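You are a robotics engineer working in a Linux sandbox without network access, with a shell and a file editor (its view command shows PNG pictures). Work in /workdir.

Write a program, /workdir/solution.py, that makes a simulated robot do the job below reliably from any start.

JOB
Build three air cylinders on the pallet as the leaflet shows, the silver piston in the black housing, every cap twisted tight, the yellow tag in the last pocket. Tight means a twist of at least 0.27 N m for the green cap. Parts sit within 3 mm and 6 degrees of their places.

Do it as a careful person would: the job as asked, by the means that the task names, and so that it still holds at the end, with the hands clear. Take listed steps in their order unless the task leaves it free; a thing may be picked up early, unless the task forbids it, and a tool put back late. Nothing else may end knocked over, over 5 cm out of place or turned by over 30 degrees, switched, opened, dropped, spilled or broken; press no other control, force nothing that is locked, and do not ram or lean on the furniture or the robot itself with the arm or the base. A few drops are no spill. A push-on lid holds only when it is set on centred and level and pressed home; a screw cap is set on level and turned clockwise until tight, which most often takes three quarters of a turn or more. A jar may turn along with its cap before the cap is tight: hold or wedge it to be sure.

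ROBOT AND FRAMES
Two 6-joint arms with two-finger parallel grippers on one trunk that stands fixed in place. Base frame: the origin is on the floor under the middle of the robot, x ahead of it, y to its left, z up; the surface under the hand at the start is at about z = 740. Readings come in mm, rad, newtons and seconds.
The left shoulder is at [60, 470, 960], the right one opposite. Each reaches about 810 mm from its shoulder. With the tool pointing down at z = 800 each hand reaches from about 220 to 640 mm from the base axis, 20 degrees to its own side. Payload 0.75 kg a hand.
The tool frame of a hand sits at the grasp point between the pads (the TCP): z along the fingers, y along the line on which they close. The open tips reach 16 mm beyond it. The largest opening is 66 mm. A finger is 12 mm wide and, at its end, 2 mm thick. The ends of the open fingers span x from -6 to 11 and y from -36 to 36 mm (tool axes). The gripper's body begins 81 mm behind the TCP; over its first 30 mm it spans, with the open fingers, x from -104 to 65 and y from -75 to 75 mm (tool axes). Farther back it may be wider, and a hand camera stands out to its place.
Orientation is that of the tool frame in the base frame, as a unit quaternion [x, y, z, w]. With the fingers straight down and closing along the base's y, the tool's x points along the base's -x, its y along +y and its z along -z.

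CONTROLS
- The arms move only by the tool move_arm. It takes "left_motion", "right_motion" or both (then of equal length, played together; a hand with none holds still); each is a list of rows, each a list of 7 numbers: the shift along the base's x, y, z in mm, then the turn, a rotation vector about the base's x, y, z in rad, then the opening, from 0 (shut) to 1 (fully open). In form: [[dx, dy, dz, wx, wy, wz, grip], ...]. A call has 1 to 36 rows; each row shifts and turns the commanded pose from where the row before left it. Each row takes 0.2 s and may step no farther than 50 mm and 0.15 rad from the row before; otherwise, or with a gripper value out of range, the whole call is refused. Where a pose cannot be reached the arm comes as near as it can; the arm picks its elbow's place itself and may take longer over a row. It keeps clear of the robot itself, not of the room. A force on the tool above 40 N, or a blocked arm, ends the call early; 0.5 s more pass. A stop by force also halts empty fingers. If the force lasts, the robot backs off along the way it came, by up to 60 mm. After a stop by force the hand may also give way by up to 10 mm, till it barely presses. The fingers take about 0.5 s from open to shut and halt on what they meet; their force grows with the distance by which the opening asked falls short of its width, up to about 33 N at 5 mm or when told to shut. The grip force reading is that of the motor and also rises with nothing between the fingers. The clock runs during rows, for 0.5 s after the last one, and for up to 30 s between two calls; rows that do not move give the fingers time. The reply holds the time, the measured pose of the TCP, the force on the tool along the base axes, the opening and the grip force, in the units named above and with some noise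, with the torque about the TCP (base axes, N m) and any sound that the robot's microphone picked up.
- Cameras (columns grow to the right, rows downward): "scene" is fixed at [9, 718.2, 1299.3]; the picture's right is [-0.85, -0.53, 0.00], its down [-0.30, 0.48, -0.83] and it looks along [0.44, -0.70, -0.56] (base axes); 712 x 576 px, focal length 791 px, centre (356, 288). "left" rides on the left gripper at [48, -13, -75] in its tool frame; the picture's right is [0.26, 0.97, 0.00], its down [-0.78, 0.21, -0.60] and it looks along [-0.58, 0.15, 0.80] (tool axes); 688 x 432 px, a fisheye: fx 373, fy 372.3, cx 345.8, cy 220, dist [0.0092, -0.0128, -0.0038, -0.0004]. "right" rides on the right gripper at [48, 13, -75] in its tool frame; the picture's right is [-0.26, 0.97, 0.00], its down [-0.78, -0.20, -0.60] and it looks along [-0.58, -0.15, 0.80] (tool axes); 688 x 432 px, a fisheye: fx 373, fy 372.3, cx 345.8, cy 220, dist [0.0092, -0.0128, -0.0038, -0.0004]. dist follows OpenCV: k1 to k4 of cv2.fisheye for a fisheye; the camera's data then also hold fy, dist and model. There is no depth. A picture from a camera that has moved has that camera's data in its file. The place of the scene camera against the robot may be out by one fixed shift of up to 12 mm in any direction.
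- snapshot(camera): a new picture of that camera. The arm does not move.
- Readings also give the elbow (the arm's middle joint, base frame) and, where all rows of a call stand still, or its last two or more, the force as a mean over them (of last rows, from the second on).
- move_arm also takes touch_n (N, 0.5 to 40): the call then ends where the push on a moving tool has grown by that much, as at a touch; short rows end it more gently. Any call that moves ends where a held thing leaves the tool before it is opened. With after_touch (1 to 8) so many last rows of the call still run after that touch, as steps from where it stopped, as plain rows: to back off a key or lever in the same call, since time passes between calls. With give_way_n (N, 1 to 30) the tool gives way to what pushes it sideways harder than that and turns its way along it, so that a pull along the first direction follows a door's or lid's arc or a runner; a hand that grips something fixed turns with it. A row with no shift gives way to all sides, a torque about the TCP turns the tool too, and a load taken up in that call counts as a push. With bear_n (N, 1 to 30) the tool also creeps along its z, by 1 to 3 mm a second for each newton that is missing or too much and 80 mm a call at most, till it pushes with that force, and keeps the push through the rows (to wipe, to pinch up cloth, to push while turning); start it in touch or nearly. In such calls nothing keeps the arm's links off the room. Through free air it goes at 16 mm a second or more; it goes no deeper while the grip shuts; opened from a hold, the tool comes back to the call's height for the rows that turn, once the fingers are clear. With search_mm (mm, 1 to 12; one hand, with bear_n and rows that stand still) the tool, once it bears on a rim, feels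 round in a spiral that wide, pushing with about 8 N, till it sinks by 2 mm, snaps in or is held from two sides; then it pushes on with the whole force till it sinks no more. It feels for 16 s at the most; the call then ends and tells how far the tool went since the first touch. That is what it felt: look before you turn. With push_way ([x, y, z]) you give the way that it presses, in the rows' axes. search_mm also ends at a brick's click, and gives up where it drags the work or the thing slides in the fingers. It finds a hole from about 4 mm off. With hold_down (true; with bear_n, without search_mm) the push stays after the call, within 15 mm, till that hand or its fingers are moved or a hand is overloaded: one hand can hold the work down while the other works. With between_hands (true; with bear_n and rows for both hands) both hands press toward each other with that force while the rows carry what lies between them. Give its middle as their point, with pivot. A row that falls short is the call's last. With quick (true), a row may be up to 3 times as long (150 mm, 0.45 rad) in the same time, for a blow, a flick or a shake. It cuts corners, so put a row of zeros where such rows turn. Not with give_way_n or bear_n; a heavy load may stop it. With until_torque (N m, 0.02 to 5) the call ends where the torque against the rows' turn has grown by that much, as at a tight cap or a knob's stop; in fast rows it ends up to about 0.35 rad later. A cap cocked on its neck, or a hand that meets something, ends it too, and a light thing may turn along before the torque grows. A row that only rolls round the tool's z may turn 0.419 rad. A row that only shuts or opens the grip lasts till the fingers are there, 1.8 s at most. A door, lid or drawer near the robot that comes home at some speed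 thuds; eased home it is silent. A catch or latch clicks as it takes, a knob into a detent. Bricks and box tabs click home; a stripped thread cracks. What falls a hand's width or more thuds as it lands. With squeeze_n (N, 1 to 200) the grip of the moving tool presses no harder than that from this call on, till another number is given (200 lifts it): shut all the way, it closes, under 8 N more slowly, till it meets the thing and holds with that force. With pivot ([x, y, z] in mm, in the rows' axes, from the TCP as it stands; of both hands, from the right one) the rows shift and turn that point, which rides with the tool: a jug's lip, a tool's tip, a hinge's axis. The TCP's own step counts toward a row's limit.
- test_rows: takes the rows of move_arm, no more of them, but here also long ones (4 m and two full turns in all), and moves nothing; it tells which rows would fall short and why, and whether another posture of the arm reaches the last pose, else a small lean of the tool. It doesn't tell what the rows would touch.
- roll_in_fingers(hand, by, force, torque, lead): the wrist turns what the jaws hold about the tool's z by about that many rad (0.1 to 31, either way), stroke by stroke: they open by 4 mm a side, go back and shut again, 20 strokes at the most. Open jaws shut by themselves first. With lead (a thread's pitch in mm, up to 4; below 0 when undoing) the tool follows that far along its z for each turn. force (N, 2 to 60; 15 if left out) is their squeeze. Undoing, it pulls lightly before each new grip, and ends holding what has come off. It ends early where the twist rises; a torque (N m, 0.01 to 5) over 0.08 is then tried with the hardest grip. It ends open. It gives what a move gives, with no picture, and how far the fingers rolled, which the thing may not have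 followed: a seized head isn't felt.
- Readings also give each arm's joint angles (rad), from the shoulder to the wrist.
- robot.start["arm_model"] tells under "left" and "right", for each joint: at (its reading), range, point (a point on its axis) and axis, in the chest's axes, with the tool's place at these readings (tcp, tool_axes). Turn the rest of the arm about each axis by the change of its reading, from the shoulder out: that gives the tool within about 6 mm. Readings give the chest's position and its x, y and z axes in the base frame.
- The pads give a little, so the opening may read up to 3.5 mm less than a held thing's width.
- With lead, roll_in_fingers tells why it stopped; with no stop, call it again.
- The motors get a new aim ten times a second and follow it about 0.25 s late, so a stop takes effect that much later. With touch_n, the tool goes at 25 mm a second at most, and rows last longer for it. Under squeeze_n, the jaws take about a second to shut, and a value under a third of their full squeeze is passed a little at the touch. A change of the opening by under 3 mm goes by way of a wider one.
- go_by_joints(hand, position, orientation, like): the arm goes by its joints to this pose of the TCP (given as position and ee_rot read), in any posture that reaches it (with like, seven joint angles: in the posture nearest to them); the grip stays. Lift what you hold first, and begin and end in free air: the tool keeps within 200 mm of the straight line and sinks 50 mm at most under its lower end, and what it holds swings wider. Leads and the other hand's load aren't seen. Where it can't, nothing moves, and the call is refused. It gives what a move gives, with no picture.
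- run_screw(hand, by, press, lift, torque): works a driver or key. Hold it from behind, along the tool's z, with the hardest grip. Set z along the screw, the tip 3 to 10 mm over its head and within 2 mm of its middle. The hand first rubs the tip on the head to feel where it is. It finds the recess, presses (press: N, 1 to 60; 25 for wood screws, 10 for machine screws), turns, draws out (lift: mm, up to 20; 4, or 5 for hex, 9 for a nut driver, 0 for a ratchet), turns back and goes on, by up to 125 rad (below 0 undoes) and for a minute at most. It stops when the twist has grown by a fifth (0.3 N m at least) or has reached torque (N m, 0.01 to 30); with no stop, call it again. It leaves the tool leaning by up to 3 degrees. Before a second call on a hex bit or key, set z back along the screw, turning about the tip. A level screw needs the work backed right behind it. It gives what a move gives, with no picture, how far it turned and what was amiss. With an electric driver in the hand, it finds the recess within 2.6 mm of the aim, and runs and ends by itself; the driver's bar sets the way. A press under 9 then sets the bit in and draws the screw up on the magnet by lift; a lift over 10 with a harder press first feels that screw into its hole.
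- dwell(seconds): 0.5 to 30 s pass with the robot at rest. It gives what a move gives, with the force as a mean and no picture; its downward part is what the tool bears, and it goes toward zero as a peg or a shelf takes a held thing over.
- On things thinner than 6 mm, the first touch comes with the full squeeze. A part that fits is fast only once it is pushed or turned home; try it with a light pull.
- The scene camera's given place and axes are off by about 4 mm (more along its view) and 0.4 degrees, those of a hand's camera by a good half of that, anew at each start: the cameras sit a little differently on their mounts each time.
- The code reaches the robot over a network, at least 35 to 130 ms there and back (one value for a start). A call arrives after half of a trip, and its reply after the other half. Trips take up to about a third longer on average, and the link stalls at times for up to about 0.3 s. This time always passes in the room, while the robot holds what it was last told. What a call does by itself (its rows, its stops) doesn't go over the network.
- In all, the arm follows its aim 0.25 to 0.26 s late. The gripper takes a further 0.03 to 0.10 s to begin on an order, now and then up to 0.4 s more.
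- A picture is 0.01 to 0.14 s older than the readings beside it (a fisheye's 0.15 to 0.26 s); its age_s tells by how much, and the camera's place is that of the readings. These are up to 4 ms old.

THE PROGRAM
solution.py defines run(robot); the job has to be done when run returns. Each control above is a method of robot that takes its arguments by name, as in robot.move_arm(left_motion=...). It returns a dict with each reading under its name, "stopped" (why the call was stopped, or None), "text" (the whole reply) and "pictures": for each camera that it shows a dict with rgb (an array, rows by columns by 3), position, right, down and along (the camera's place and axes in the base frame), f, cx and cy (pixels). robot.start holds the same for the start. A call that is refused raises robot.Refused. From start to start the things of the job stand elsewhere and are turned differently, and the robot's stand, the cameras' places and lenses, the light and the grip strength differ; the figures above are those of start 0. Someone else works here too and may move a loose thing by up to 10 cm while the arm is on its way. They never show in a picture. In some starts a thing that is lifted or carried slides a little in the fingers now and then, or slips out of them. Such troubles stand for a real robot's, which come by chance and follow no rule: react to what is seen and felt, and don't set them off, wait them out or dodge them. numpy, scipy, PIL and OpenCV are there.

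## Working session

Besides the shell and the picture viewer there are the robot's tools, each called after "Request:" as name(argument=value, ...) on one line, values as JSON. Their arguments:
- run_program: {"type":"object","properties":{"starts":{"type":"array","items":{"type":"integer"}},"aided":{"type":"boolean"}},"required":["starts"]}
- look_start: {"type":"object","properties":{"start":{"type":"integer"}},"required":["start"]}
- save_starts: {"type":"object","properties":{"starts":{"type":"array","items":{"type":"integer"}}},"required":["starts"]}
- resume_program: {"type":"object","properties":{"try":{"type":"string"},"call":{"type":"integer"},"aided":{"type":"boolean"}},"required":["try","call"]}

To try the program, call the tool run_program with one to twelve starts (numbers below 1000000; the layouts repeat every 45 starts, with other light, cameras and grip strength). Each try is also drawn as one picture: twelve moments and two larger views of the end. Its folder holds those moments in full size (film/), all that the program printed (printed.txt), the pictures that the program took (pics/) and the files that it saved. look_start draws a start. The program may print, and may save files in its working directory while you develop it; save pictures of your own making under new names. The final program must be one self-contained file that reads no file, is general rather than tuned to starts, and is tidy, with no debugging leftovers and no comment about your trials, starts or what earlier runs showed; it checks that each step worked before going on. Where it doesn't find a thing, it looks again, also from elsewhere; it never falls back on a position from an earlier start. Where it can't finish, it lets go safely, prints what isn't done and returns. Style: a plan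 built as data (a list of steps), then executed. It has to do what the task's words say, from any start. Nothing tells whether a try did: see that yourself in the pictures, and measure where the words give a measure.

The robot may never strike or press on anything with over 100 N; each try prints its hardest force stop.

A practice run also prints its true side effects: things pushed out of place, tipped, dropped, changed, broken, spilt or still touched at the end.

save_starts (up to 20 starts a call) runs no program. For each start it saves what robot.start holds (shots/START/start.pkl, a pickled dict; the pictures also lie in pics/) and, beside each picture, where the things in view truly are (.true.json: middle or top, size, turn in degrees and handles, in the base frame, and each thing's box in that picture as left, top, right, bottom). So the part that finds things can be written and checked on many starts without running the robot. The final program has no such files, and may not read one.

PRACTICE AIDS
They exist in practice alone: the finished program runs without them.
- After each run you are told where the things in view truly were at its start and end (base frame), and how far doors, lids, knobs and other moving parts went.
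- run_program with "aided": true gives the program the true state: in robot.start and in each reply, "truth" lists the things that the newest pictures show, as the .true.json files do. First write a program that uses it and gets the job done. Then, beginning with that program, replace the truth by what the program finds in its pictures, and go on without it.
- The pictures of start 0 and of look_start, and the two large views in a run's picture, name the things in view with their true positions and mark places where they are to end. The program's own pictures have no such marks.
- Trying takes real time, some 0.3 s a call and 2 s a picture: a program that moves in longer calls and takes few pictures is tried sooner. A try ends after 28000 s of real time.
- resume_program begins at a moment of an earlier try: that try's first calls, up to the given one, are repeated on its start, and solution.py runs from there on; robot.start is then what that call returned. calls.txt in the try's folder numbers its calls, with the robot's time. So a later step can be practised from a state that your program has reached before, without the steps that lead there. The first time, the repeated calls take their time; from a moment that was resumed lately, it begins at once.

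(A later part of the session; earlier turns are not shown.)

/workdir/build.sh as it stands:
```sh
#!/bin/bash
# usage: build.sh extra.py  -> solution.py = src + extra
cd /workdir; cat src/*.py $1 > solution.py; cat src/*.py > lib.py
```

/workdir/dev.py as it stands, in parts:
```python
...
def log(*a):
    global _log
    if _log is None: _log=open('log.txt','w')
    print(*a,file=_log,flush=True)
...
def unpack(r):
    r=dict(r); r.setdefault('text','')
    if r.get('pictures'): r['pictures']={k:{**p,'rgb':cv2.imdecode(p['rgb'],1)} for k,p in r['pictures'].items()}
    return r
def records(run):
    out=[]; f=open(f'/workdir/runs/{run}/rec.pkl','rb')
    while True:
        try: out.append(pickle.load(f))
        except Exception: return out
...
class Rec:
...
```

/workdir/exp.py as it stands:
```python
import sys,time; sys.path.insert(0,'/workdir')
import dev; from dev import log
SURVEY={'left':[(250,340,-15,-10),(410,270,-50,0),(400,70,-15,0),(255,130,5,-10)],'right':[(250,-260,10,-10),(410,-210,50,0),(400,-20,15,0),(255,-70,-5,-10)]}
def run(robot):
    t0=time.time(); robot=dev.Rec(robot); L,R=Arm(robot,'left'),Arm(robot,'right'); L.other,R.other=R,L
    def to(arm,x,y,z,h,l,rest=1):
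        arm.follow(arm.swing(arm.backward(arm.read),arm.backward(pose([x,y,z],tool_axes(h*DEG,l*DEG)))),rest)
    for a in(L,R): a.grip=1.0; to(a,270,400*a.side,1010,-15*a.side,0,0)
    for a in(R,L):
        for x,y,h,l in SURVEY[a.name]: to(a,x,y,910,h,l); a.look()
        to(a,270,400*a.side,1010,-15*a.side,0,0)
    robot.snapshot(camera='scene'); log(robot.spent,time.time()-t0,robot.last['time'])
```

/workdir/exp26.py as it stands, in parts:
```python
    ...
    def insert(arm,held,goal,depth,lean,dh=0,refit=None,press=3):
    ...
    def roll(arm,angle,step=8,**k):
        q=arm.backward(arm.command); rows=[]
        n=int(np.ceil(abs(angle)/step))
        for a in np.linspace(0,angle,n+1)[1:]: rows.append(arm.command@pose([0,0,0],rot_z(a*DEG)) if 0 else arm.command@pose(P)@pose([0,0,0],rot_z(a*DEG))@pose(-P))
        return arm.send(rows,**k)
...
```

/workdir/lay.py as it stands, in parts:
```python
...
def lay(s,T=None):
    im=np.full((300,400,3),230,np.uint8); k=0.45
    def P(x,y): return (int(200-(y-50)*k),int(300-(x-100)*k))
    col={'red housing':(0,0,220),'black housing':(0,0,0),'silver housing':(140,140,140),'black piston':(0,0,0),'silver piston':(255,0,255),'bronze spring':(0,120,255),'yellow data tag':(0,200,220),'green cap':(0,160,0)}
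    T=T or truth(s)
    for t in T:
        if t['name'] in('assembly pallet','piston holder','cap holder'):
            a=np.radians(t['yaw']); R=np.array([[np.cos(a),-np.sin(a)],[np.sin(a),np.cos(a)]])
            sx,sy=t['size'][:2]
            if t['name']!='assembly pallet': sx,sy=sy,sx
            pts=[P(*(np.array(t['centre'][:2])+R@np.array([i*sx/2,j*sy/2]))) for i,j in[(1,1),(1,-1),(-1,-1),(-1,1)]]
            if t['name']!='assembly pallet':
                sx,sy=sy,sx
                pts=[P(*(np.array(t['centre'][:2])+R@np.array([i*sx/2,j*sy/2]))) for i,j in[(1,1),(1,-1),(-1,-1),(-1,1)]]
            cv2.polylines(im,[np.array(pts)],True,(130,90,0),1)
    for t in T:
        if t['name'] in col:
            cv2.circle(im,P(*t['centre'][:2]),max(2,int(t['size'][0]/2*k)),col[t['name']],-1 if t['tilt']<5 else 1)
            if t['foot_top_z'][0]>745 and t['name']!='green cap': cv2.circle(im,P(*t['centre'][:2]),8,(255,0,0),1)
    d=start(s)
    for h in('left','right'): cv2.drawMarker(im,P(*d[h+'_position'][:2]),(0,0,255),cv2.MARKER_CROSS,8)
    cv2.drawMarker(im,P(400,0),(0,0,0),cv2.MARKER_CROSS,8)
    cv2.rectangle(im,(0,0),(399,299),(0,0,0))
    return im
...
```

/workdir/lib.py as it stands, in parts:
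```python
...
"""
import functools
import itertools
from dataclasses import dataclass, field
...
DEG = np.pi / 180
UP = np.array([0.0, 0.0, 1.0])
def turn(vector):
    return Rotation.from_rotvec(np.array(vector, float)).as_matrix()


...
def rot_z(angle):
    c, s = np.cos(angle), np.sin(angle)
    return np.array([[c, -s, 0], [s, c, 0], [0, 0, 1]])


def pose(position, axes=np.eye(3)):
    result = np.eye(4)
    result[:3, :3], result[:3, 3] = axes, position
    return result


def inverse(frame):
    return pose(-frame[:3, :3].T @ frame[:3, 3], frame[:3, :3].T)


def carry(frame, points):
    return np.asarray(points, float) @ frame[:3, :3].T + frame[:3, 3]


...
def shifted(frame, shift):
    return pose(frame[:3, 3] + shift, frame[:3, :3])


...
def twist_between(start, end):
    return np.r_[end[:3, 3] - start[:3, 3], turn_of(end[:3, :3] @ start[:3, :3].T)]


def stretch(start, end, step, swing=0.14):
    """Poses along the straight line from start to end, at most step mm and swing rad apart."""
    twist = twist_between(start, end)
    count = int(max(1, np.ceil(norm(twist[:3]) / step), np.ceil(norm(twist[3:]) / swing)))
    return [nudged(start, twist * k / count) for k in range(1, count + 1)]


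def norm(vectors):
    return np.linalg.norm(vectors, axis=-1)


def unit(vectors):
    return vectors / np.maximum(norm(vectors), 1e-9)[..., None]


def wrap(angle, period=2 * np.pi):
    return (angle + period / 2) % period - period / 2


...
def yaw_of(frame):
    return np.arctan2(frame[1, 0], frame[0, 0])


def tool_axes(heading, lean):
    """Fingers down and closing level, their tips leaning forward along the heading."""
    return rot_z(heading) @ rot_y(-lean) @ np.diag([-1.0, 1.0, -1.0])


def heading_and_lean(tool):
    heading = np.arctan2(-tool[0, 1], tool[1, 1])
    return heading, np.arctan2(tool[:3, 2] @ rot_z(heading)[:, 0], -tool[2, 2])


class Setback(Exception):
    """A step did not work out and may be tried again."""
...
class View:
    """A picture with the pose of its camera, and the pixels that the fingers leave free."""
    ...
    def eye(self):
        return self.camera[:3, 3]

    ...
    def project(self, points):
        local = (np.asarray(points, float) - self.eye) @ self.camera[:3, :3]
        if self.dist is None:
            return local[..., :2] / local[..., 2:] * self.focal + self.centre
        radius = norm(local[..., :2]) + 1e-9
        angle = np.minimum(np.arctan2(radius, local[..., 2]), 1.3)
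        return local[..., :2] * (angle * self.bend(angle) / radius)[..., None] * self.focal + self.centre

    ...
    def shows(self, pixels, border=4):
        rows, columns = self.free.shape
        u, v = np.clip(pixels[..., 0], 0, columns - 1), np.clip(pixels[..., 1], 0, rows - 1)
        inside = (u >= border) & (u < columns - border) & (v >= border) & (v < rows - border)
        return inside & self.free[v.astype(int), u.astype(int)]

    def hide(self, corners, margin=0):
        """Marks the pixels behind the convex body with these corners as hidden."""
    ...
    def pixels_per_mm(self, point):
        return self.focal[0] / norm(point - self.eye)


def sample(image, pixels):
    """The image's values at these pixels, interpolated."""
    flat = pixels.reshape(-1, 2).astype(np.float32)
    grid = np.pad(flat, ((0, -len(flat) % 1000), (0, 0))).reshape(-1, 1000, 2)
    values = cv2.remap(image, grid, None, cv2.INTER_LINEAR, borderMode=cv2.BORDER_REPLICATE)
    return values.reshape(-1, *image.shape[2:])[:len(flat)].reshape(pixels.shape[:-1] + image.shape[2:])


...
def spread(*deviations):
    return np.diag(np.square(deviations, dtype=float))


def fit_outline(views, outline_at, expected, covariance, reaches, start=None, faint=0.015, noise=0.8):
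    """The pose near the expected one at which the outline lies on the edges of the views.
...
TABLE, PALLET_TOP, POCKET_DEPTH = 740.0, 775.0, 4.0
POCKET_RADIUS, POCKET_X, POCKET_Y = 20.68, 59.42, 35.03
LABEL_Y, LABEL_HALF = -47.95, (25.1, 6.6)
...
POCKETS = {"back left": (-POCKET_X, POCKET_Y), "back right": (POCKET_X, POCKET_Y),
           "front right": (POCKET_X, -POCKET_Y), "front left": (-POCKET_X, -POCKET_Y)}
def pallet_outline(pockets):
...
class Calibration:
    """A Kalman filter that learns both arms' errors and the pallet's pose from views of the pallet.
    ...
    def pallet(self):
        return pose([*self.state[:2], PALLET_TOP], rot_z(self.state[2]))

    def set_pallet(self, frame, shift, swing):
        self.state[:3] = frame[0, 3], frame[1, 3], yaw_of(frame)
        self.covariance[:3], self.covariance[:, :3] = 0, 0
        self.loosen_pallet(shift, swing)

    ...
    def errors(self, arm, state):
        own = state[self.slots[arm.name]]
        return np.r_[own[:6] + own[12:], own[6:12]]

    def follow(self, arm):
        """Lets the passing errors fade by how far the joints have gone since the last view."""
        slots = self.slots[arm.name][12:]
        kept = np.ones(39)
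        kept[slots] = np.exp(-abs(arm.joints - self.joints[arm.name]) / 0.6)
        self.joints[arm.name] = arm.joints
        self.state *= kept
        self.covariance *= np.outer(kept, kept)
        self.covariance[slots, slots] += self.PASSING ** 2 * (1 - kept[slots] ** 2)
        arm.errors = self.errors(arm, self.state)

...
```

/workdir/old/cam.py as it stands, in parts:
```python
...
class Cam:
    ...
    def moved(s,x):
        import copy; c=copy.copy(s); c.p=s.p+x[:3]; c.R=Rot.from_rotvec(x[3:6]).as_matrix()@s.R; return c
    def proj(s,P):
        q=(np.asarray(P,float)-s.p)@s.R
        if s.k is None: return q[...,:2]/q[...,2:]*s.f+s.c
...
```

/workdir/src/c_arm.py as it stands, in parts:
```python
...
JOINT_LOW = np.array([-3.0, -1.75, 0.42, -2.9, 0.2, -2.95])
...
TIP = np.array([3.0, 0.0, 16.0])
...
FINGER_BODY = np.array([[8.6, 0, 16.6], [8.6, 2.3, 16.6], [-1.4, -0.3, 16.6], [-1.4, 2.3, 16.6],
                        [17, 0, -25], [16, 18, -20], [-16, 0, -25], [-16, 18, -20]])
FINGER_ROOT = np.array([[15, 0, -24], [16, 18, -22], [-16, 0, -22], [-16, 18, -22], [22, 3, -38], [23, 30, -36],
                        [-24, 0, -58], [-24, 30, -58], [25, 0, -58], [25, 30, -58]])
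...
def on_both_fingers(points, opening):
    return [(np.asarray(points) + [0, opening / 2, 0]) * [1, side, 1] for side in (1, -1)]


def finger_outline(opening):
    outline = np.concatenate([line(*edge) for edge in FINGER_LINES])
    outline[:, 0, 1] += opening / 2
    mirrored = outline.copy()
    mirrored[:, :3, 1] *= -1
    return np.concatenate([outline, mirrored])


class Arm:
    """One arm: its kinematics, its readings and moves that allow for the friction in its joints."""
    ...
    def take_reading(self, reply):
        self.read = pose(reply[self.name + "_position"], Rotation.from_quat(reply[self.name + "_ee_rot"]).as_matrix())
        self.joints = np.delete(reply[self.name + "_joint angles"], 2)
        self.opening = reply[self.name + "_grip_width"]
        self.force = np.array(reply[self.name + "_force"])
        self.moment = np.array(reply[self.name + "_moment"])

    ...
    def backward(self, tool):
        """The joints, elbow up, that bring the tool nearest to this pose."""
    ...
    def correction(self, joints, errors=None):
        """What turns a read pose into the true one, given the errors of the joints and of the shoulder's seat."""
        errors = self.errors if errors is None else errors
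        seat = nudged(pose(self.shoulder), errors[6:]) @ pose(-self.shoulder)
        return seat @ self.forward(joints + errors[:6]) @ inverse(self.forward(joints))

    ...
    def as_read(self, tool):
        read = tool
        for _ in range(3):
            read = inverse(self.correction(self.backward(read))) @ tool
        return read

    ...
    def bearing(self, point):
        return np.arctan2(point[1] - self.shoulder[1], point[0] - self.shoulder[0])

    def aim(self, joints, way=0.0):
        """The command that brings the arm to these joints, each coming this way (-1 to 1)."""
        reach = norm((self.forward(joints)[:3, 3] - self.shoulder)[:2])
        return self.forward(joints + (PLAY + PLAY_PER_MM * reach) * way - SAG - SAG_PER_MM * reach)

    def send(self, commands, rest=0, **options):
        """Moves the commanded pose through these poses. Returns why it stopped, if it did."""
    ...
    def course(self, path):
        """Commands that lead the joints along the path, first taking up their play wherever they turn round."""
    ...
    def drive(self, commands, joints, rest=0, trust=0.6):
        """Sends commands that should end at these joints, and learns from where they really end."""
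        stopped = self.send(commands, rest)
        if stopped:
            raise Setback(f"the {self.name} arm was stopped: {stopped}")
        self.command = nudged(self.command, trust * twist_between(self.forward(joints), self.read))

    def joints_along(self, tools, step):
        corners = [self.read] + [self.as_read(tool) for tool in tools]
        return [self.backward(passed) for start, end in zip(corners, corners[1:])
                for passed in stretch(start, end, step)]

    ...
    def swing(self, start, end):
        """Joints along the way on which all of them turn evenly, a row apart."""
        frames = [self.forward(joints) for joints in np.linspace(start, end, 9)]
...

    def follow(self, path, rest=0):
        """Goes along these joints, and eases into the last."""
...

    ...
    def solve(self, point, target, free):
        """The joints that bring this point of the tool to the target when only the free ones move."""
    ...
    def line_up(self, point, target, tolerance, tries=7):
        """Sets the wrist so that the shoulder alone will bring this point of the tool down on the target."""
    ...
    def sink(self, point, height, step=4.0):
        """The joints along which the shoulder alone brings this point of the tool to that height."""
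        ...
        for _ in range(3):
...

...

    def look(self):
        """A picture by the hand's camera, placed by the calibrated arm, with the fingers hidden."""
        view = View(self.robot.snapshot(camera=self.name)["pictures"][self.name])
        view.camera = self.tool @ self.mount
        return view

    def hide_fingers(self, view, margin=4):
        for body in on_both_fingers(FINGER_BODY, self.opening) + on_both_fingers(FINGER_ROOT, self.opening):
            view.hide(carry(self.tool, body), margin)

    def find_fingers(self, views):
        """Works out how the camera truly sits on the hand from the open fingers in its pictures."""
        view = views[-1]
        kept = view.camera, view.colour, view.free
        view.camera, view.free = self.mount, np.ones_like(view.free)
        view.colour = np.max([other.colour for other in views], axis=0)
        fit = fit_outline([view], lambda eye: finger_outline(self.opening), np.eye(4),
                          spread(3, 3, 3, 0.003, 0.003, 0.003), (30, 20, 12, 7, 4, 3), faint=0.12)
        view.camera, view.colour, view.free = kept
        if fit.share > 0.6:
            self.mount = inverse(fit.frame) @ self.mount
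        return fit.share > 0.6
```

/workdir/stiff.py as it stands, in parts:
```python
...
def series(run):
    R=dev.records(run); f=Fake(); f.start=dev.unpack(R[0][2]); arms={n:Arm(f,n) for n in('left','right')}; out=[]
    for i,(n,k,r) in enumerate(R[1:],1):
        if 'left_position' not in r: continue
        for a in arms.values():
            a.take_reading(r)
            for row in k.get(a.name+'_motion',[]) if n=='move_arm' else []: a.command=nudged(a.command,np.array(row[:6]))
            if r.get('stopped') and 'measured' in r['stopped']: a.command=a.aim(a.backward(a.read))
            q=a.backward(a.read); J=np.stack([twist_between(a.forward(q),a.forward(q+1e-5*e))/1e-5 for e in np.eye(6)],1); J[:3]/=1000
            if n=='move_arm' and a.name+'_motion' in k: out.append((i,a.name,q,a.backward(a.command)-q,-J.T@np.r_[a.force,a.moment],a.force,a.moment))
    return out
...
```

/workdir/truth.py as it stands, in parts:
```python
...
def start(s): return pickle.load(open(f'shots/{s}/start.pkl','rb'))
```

```bash
cd /workdir && cp -r src src_old2 && python - <<'E'
import re
p='src/c_arm.py'; s=open(p).read()
i=s.index('    def look(self):')
s=s[:i]+'''    def look(self):
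        """A picture by the hand's camera, with the readings that place it."""
        view = View(self.robot.snapshot(camera=self.name)["pictures"][self.name])
        view.arm, view.joints, view.read, view.opening = self, self.joints, self.read, self.opening
        self.place(view)
        self.hide_fingers(view)
        return view

    def place(self, view):
        view.camera = self.correction(view.joints) @ view.read @ self.mount

    def hide_fingers(self, view):
        view.free = np.ones_like(view.free)
        for body in on_both_fingers(FINGER_BODY, view.opening) + on_both_fingers(FINGER_ROOT, view.opening):
            view.hide(carry(view.camera @ inverse(self.mount), body), margin=4)

    def find_fingers(self, views):
        """Works out how the camera truly sits on the hand from the open fingers in its pictures."""
        view = copy.copy(views[0])
        view.camera, view.free = self.mount, np.ones_like(view.free)
        view.colour = np.max([other.colour for other in views], axis=0)
        fit = fit_outline([view], lambda eye: finger_outline(view.opening), np.eye(4),
                          spread(3, 3, 3, 0.003, 0.003, 0.003), (30, 20, 12, 7, 4, 3), faint=0.12)
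        if fit.share < 0.6:
            raise Setback(f"the {self.name} fingers do not show clearly")
        self.mount = inverse(fit.frame) @ self.mount
        for view in views:
            self.place(view)
            self.hide_fingers(view)
'''
open(p,'w').write(s)
p='src/a_geometry.py'; s=open(p).read()
s=s.replace('import functools\n','import copy\nimport functools\n')
open(p,'w').write(s)
p='src/d_pallet.py'; s=open(p).read()
i=s.index('    def follow(self, arm):')
s=s[:i]+'''    def follow(self, view):
        """Lets the passing errors fade by how far the joints have gone since the arm's last view."""
        arm = view.arm
        slots = self.slots[arm.name][12:]
        kept = np.ones(39)
        kept[slots] = np.exp(-abs(view.joints - self.joints[arm.name]) / 0.6)
        self.joints[arm.name] = view.joints
        self.state *= kept
        self.covariance *= np.outer(kept, kept)
        self.covariance[slots, slots] += self.PASSING ** 2 * (1 - kept[slots] ** 2)
        arm.errors = self.errors(arm, self.state)
        arm.place(view)

    def seen_pallet(self, view, state):
        """Where the pallet would show in the view if this state were the true one."""
        truly = view.arm.correction(view.joints, self.errors(view.arm, state))
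        return view.arm.correction(view.joints) @ inverse(truly) @ pose([*state[:2], PALLET_TOP], rot_z(state[2]))

    def doubt(self, view):
        """How the pallet's pose in the view depends on the state, and how uncertain it is."""
        slopes = np.stack([twist_between(self.pallet, self.seen_pallet(view, self.state + 1e-5 * axis)) / 1e-5
                           for axis in np.eye(39)], 1)
        lever = np.eye(6)
        lever[:3, 3:] = np.cross(np.eye(3), self.pallet[:3, 3] - view.read[:3, 3]).T
        return slopes, slopes @ self.covariance @ slopes.T + lever @ self.ONE_VIEW @ lever.T

    def learn(self, view, outline, start=None, least=30):
        """Fits the pallet in the view and takes the result in. Returns the fit, or None if it is poor."""
        slopes, doubt = self.doubt(view)
        blur = np.sqrt(np.trace(doubt[:3, :3])) * view.pixels_per_mm(self.pallet[:3, 3])
        reaches = [reach for reach in (14, 9, 6) if reach < 4 * blur and (start is None or reach < 10)] + [4, 3, 2.5]
        fit = fit_outline([view], lambda eye: outline, self.pallet, doubt, reaches, start=start)
        if fit.matched < least or fit.share < 0.5:
            return None
        gain = self.covariance @ slopes.T @ np.linalg.inv(doubt)
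        state = self.state
        for _ in range(3):
            state = state + gain @ (twist_between(self.seen_pallet(view, state), fit.frame)
                                    + slopes @ (state - self.state)) - (state - self.state)
        self.state = state
        self.covariance -= gain @ (doubt - fit.covariance) @ gain.T
        for arm in self.arms:
            arm.errors = self.errors(arm, self.state)
        view.arm.place(view)
        return fit


# The table as a map, with a cell every 1.5 mm.
CELL, MAP_CORNER = 1.5, np.array([150.0, -420.0])
MAP = MAP_CORNER + CELL * np.stack(np.meshgrid(np.arange(380), np.arange(620), indexing="ij"), -1)


def mapped(view, image, height):
    """The view's image laid on the map at this height, and the cells that it shows from near enough."""
    places = np.dstack([MAP, np.full(MAP.shape[:2], height)])
    pixels = view.project(places)
    return sample(image, pixels), view.shows(pixels) & (norm(places - view.eye) < 2 * (view.eye[2] - height) + 40)


def spot_pallet(view, expected=None):
    """How many pockets' worth of rim fit the view at best, and the pallet's pose for that, up to half a turn."""
    grey, shown = mapped(view, np.log(view.colour.mean(2) + 0.05), PALLET_TOP)
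    slope = np.dstack(np.gradient(grey))
    slope *= (shown / (norm(slope) + 0.02))[..., None]
    around = CELL * (np.stack(np.mgrid[-16:17, -16:17], -1))
    ring = np.exp(-(norm(around) - POCKET_RADIUS) ** 2)
    kernel = unit(around) * (ring / ring.sum())[..., None]
    rims = sum(cv2.filter2D(slope[..., k], -1, kernel[..., k]) for k in (0, 1))
    rims = cv2.dilate(np.minimum(rims, 0.5), np.ones((4, 4))) / 0.5
    yaws, near = np.arange(0, 180, 2) * DEG, True
    if expected is not None:
        yaws, near = yaw_of(expected) + np.arange(-12, 13, 2) * DEG, norm(MAP - expected[:2, 3]) < 55
    best = 0.0, None
    for yaw in yaws:
        steps = np.round(np.array(list(POCKETS.values())) @ rot_z(yaw)[:2, :2].T / CELL).astype(int)
        score = near * sum(np.roll(rims, -step, (0, 1)) for step in steps)
        if score.max() > best[0]:
            best = score.max(), pose([*MAP[score == score.max()].mean(0), PALLET_TOP], rot_z(yaw))
    return best


def print_on_label(views, pallet):
    """How strongly the views are patterned where this pose puts the pallet's label."""
    patch = np.mgrid[-22:22.1, LABEL_Y - 5:LABEL_Y + 5.1, 0.7:1].reshape(3, -1).T
    contrasts = []
    for view in views:
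        pixels = view.project(carry(pallet, patch))
        if view.shows(pixels).mean() > 0.7:
            grey = sample(view.colour, pixels[view.shows(pixels)]).mean(1)
            contrasts.append(grey.std() / grey.mean())
    return np.median(contrasts) if contrasts else np.nan
'''
s=s.replace("""            state = state + gain @ (twist_between(self.seen_pallet(view, state), fit.frame)
                                    + slopes @ (state - self.state)) - (state - self.state)""","""            state = self.state + gain @ (twist_between(self.seen_pallet(view, state), fit.frame)
                                         + slopes @ (state - self.state))""")
open(p,'w').write(s)
E
cat > off.py <<'E'
"""offline helpers: views of a recorded run"""
from lib import *; import dev; from mont import *
np.set_printoptions(precision=2,suppress=True,linewidth=200)
class Fake:
    def __init__(s,start): s.start=start
    def snapshot(s,camera): return s.next
def load(run,upto=10**6):
    R=dev.records(run)[:upto]; rb=Fake(dev.unpack(R[0][2])); L,Rt=Arm(rb,'left'),Arm(rb,'right'); L.other,Rt.other=Rt,L; A={'left':L,'right':Rt}; views=[]; T=[]
    def add(ts):
        for t in ts:
            if not any(o['name']==t['name'] and np.linalg.norm(np.subtract(o['centre'],t['centre']))<4 for o in T): T.append(t)
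    add(rb.start.get('truth',[]))
    for n,(name,k,r) in enumerate(R):
        if 'left_position' in r: L.take_reading(r); Rt.take_reading(r)
        if name=='snapshot':
            add(r.get('truth',[]))
            if k['camera']!='scene': rb.next=dev.unpack(r); v=A[k['camera']].look(); v.n=n; v.truth=r.get('truth'); views.append(v)
    return L,Rt,views,T
E
cat > t.py <<'E'
from off import *
import glob,time
for run in sorted(glob.glob('runs/027*')):
    L,R,V,T=load(run[5:]); t0=time.time()
    for a in(L,R): a.find_fingers([v for v in V if v.arm is a])
    p=[t for t in T if 'pallet' in t['name']][0]
    S=[spot_pallet(v) for v in V]
    print(run,p['centre'],p['yaw'],' '.join('%.1f(%d,%d)'%(s,norm(f[:2,3]-p['centre'][:2]),wrap(yaw_of(f)/DEG-p['yaw'],180)) for s,f in S),'%.1f'%(time.time()-t0))
E
./build.sh exp.py; python t.py
```

```text
runs/027_start0 [409.0, 147.0, 757.0] -174.0 1.7(205,-16) 2.7(277,60) 3.0(267,80) 2.2(230,-4) 2.9(110,-24) 3.4(4,-4) 3.5(3,-2) 4.0(8,-2) 1.6
runs/027_start12 [436.0, -93.0, 757.0] -93.0 2.9(170,-89) 3.0(4,-5) 4.0(8,-5) 4.0(17,-3) 3.0(438,-77) 2.7(250,55) 2.7(265,-11) 2.8(237,11) 1.8
runs/027_start19 [440.0, 104.0, 757.0] -87.0 1.6(335,-3) 2.5(172,-75) 3.0(16,-1) 2.5(174,-3) 2.8(220,-19) 3.1(148,-67) 4.0(14,1) 3.4(116,-63) 1.6
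runs/027_start2 [425.0, 19.0, 757.0] -18.0 2.2(235,-24) 2.9(152,16) 3.7(7,-2) 3.3(137,-4) 2.5(308,-26) 3.2(185,56) 3.2(11,-8) 2.8(145,54) 1.6
runs/027_start25 [484.0, 63.0, 757.0] 88.0 1.8(287,-86) 2.9(162,-90) 3.0(93,88) 2.5(186,76) 2.9(251,-20) 3.8(123,2) 3.9(6,0) 3.2(107,-8) 1.5
runs/027_start27 [499.0, 168.0, 757.0] -93.0 1.4(420,27) 2.8(177,85) 2.7(203,-49) 2.1(254,1) 3.2(199,-77) 3.9(9,3) 3.6(143,-77) 4.0(20,5) 1.4
runs/027_start4 [407.0, 161.0, 757.0] -80.0 1.3(307,-24) 2.3(321,-20) 3.0(240,-14) 2.4(201,20) 2.9(114,-4) 2.9(8,2) 4.0(9,0) 4.0(11,2) 1.4
runs/027_start5 [451.0, 12.0, 757.0] -97.0 2.1(188,-87) 2.9(152,29) 3.5(22,-1) 3.1(139,47) 2.4(285,49) 3.0(163,85) 3.0(3,-5) 3.0(129,-1) 1.6
runs/027_start6 [474.0, -2.0, 757.0] 141.0 2.4(151,47) 3.0(134,-45) 3.9(7,-3) 3.0(145,-83) 3.2(357,-41) 3.0(135,49) 2.9(108,33) 3.2(179,41) 1.5
runs/027_start9 [503.0, 27.0, 757.0] -94.0 2.0(232,86) 3.3(114,-6) 3.0(6,-4) 3.2(120,4) 3.0(241,18) 3.3(138,-6) 3.4(14,-4) 3.1(153,14) 1.5
```

```bash
cd /workdir && sed -i 's|    rims = cv2.dilate(np.minimum(rims, 0.5), np.ones((4, 4))) / 0.5|    rims = cv2.dilate(np.clip(rims / 0.5 - 0.6, 0, 1), np.ones((5, 5)))|' src/d_pallet.py && ./build.sh exp.py; python t.py
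```

```text
runs/027_start0 [409.0, 147.0, 757.0] -174.0 0.5(206,-16) 0.9(287,-44) 1.5(53,-2) 0.8(190,-40) 1.0(195,6) 2.5(5,-4) 2.0(3,-2) 3.9(8,-2) 1.4
runs/027_start12 [436.0, -93.0, 757.0] -93.0 1.4(73,-7) 2.7(2,-5) 4.0(10,-5) 3.6(17,-3) 1.0(416,-57) 1.1(240,57) 1.1(37,-1) 1.0(235,11) 1.5
runs/027_start19 [440.0, 104.0, 757.0] -87.0 0.2(260,23) 0.5(263,89) 2.8(15,-1) 1.3(154,25) 1.3(163,-77) 1.4(138,25) 3.2(15,3) 2.6(114,-3) 1.5
runs/027_start2 [425.0, 19.0, 757.0] -18.0 0.7(238,-16) 1.4(66,-6) 2.8(6,-4) 1.9(138,0) 0.7(254,78) 1.2(184,58) 1.9(8,-8) 1.7(202,-54) 1.4
runs/027_start25 [484.0, 63.0, 757.0] 88.0 0.7(288,-86) 1.3(124,-6) 2.0(57,-2) 0.7(254,-88) 1.0(255,-86) 2.0(122,2) 3.3(6,-2) 2.0(60,-6) 1.6
runs/027_start27 [499.0, 168.0, 757.0] -93.0 0.2(424,-87) 1.3(134,5) 0.9(127,-61) 0.8(205,-87) 1.7(62,-1) 2.7(10,3) 2.5(17,1) 3.3(20,5) 1.5
runs/027_start4 [407.0, 161.0, 757.0] -80.0 0.2(271,80) 0.7(288,-22) 1.0(32,-4) 0.7(199,20) 1.6(120,-4) 1.6(7,0) 2.9(10,0) 3.9(12,4) 1.5
runs/027_start5 [451.0, 12.0, 757.0] -97.0 0.3(206,71) 1.5(72,-37) 2.4(20,-3) 1.5(153,29) 0.8(220,-1) 1.6(174,3) 2.3(3,-5) 1.4(145,-37) 1.5
runs/027_start6 [474.0, -2.0, 757.0] 141.0 0.4(153,27) 2.0(71,-7) 3.1(7,-3) 2.1(14,-3) 0.8(353,-51) 1.3(132,51) 2.5(13,3) 1.3(191,-55) 1.5
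runs/027_start9 [503.0, 27.0, 757.0] -94.0 0.5(193,10) 2.2(12,0) 2.7(4,-4) 2.0(120,2) 1.0(172,-6) 1.2(185,54) 1.4(142,14) 1.3(159,-70) 1.5
```

```bash
cd /workdir && cat > exp28.py <<'E'
import sys,time; sys.path.insert(0,'/workdir')
import dev; from dev import log
SURVEY={'left':[(250,280,-15,-10),(380,280,-5,-10),(500,220,-45,-5),(400,100,-10,-10),(250,110,5,-10)],
    'right':[(250,-210,15,-10),(380,-210,5,-10),(500,-150,45,-5),(400,-40,10,-10),(250,-50,-5,-10)]}
def raised(arm,tool,height):
    tool=shifted(tool,UP*max(0,height-carry(tool,TIP)[2]))
    for _ in range(20):
        if arm.backward(tool)[2]>JOINT_LOW[2]: break
        tool=shifted(tool,-5*rot_z(arm.bearing(tool[:3,3]))[:,0])
    return tool
def travel(arm,goal,height=850,rest=1):
    a,b=raised(arm,arm.tool,height),raised(arm,goal,height)
    path=arm.joints_along([a],40); end=arm.as_read(b); path+=arm.swing(path[-1],arm.backward(end))
    if norm(b[:3,3]-goal[:3,3])>1: path+=[arm.backward(x) for x in stretch(end,arm.as_read(goal),35)]
    arm.follow(path,rest)
def vantage(arm,sample_view,pallet,swing):
    probe=copy.copy(sample_view); pts=carry(pallet,pallet_outline(POCKETS)[:,0]); c=pallet[:3,3]; best=(-1,None)
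    h=arm.bearing(c)+swing
    for back,z,lean in itertools.product(range(20,260,20),(870,900),(-10,0,10,20)):
        t=pose([*(c-back*rot_z(h)[:,0])[:2],z],tool_axes(h,lean*DEG))
        if not arm.reaches(t) or arm.backward(t)[4]<0.45 or t[0,3]<235: continue
        probe.camera=t@arm.mount; s=probe.shows(probe.project(pts),25).mean()*(probe.eye[2]-c[2])/norm(probe.eye-c)**1.5
        if s>best[0]: best=(s,t)
    return best[1]
def run(robot):
    t0=time.time(); robot=dev.Rec(robot); L,R=Arm(robot,'left'),Arm(robot,'right'); L.other,R.other=R,L; cal=Calibration([L,R])
    T=[]
    def add():
        for t in robot.truth:
            if not any(o['name']==t['name'] and norm(np.subtract(o['centre'],t['centre']))<4 for o in T): T.append(t)
    def park(a): travel(a,pose([270,400*a.side,1010],tool_axes(-15*a.side*DEG,0)),rest=0)
    add(); V=[]
    for a in(L,R): a.grip=1.0; park(a)
    for a in(R,L):
        for x,y,h,l in SURVEY[a.name]: travel(a,pose([x,y,940],tool_axes(h*DEG,l*DEG))); V.append(a.look()); add()
        a.find_fingers(V[-5:]); park(a)
    s,f=max((spot_pallet(v) for v in V),key=lambda x:x[0]); cal.set_pallet(f,25,6*DEG); log('spot',s,f[:2,3])
    rims=pallet_outline(POCKETS)[:160]
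    for a in(R,L):
        for sw in(25,-25):
            t=vantage(a,[v for v in V if v.arm is a][0],cal.pallet,sw*DEG); log(t[:3,3],np.array(heading_and_lean(t))/DEG)
            travel(a,t); v=a.look(); add(); cal.follow(v); s,f=spot_pallet(v,cal.pallet); fit=cal.learn(v,rims,start=f); log(robot.n,s,fit and (fit.matched,fit.shown),cal.state[:3],a.errors[:6]/DEG)
        park(a)
    rng=np.random.default_rng(1)
    parts=[t for t in T if t['name'].split()[-1] in('piston','spring','housing','tag','cap')]
    for a in(R,L):
        k=0
        for t in sorted(parts,key=lambda t:np.arctan2(t['centre'][1],t['centre'][0]-400)):
            p=np.array([*t['centre'][:2],max(t['centre'][2]+45,812)])
            if (p[1]>40)!=(a is L) and t['tilt']<45 and t['name']!='silver piston': continue
            dh=rng.uniform(-40,40)*DEG
            for lean in(0,10,20,30):
                ax=tool_axes(a.bearing(p)+dh,lean*DEG); tool=pose(p-ax@TIP,ax)
                if a.reaches(tool): break
            else: continue
            travel(a,tool,840); a.look(); k+=1
            if k in(2,4):
                goal=carry(a.tool,TIP)+[1,1,-12]; log('EXP reach',norm((goal-a.shoulder)[:2]))
                a.line_up(TIP,goal,0.7); path=a.sink(TIP,goal[2]); a.drive(a.course(path),path[-1]); log(' sunk',carry(a.tool,TIP)-goal)
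                a.send([a.aim(a.backward(a.read))]); log(' relaxed',carry(a.tool,TIP)-goal); goal[2]+=rng.choice([-2,2])
                for i in range(4):
                    q0=a.backward(a.read); q=a.solve(TIP,goal,[2,3,4]); sh=np.outer([-30,20,-14,9,-5,0],[0,0,0.6,0.65,-1,0])/1000*(abs(q-q0)*[0,0,400,200,200,0]>0.5)
                    a.drive([a.aim(q+x) for x in sh],q,trust=0.5); log(' elbow',carry(a.tool,TIP)-goal,1000*(q-q0),1000*(a.backward(a.read)-q))
        park(a)
    log(robot.spent,time.time()-t0,robot.last['time'])
E
./build.sh exp28.py
```

```text
(no output)
```

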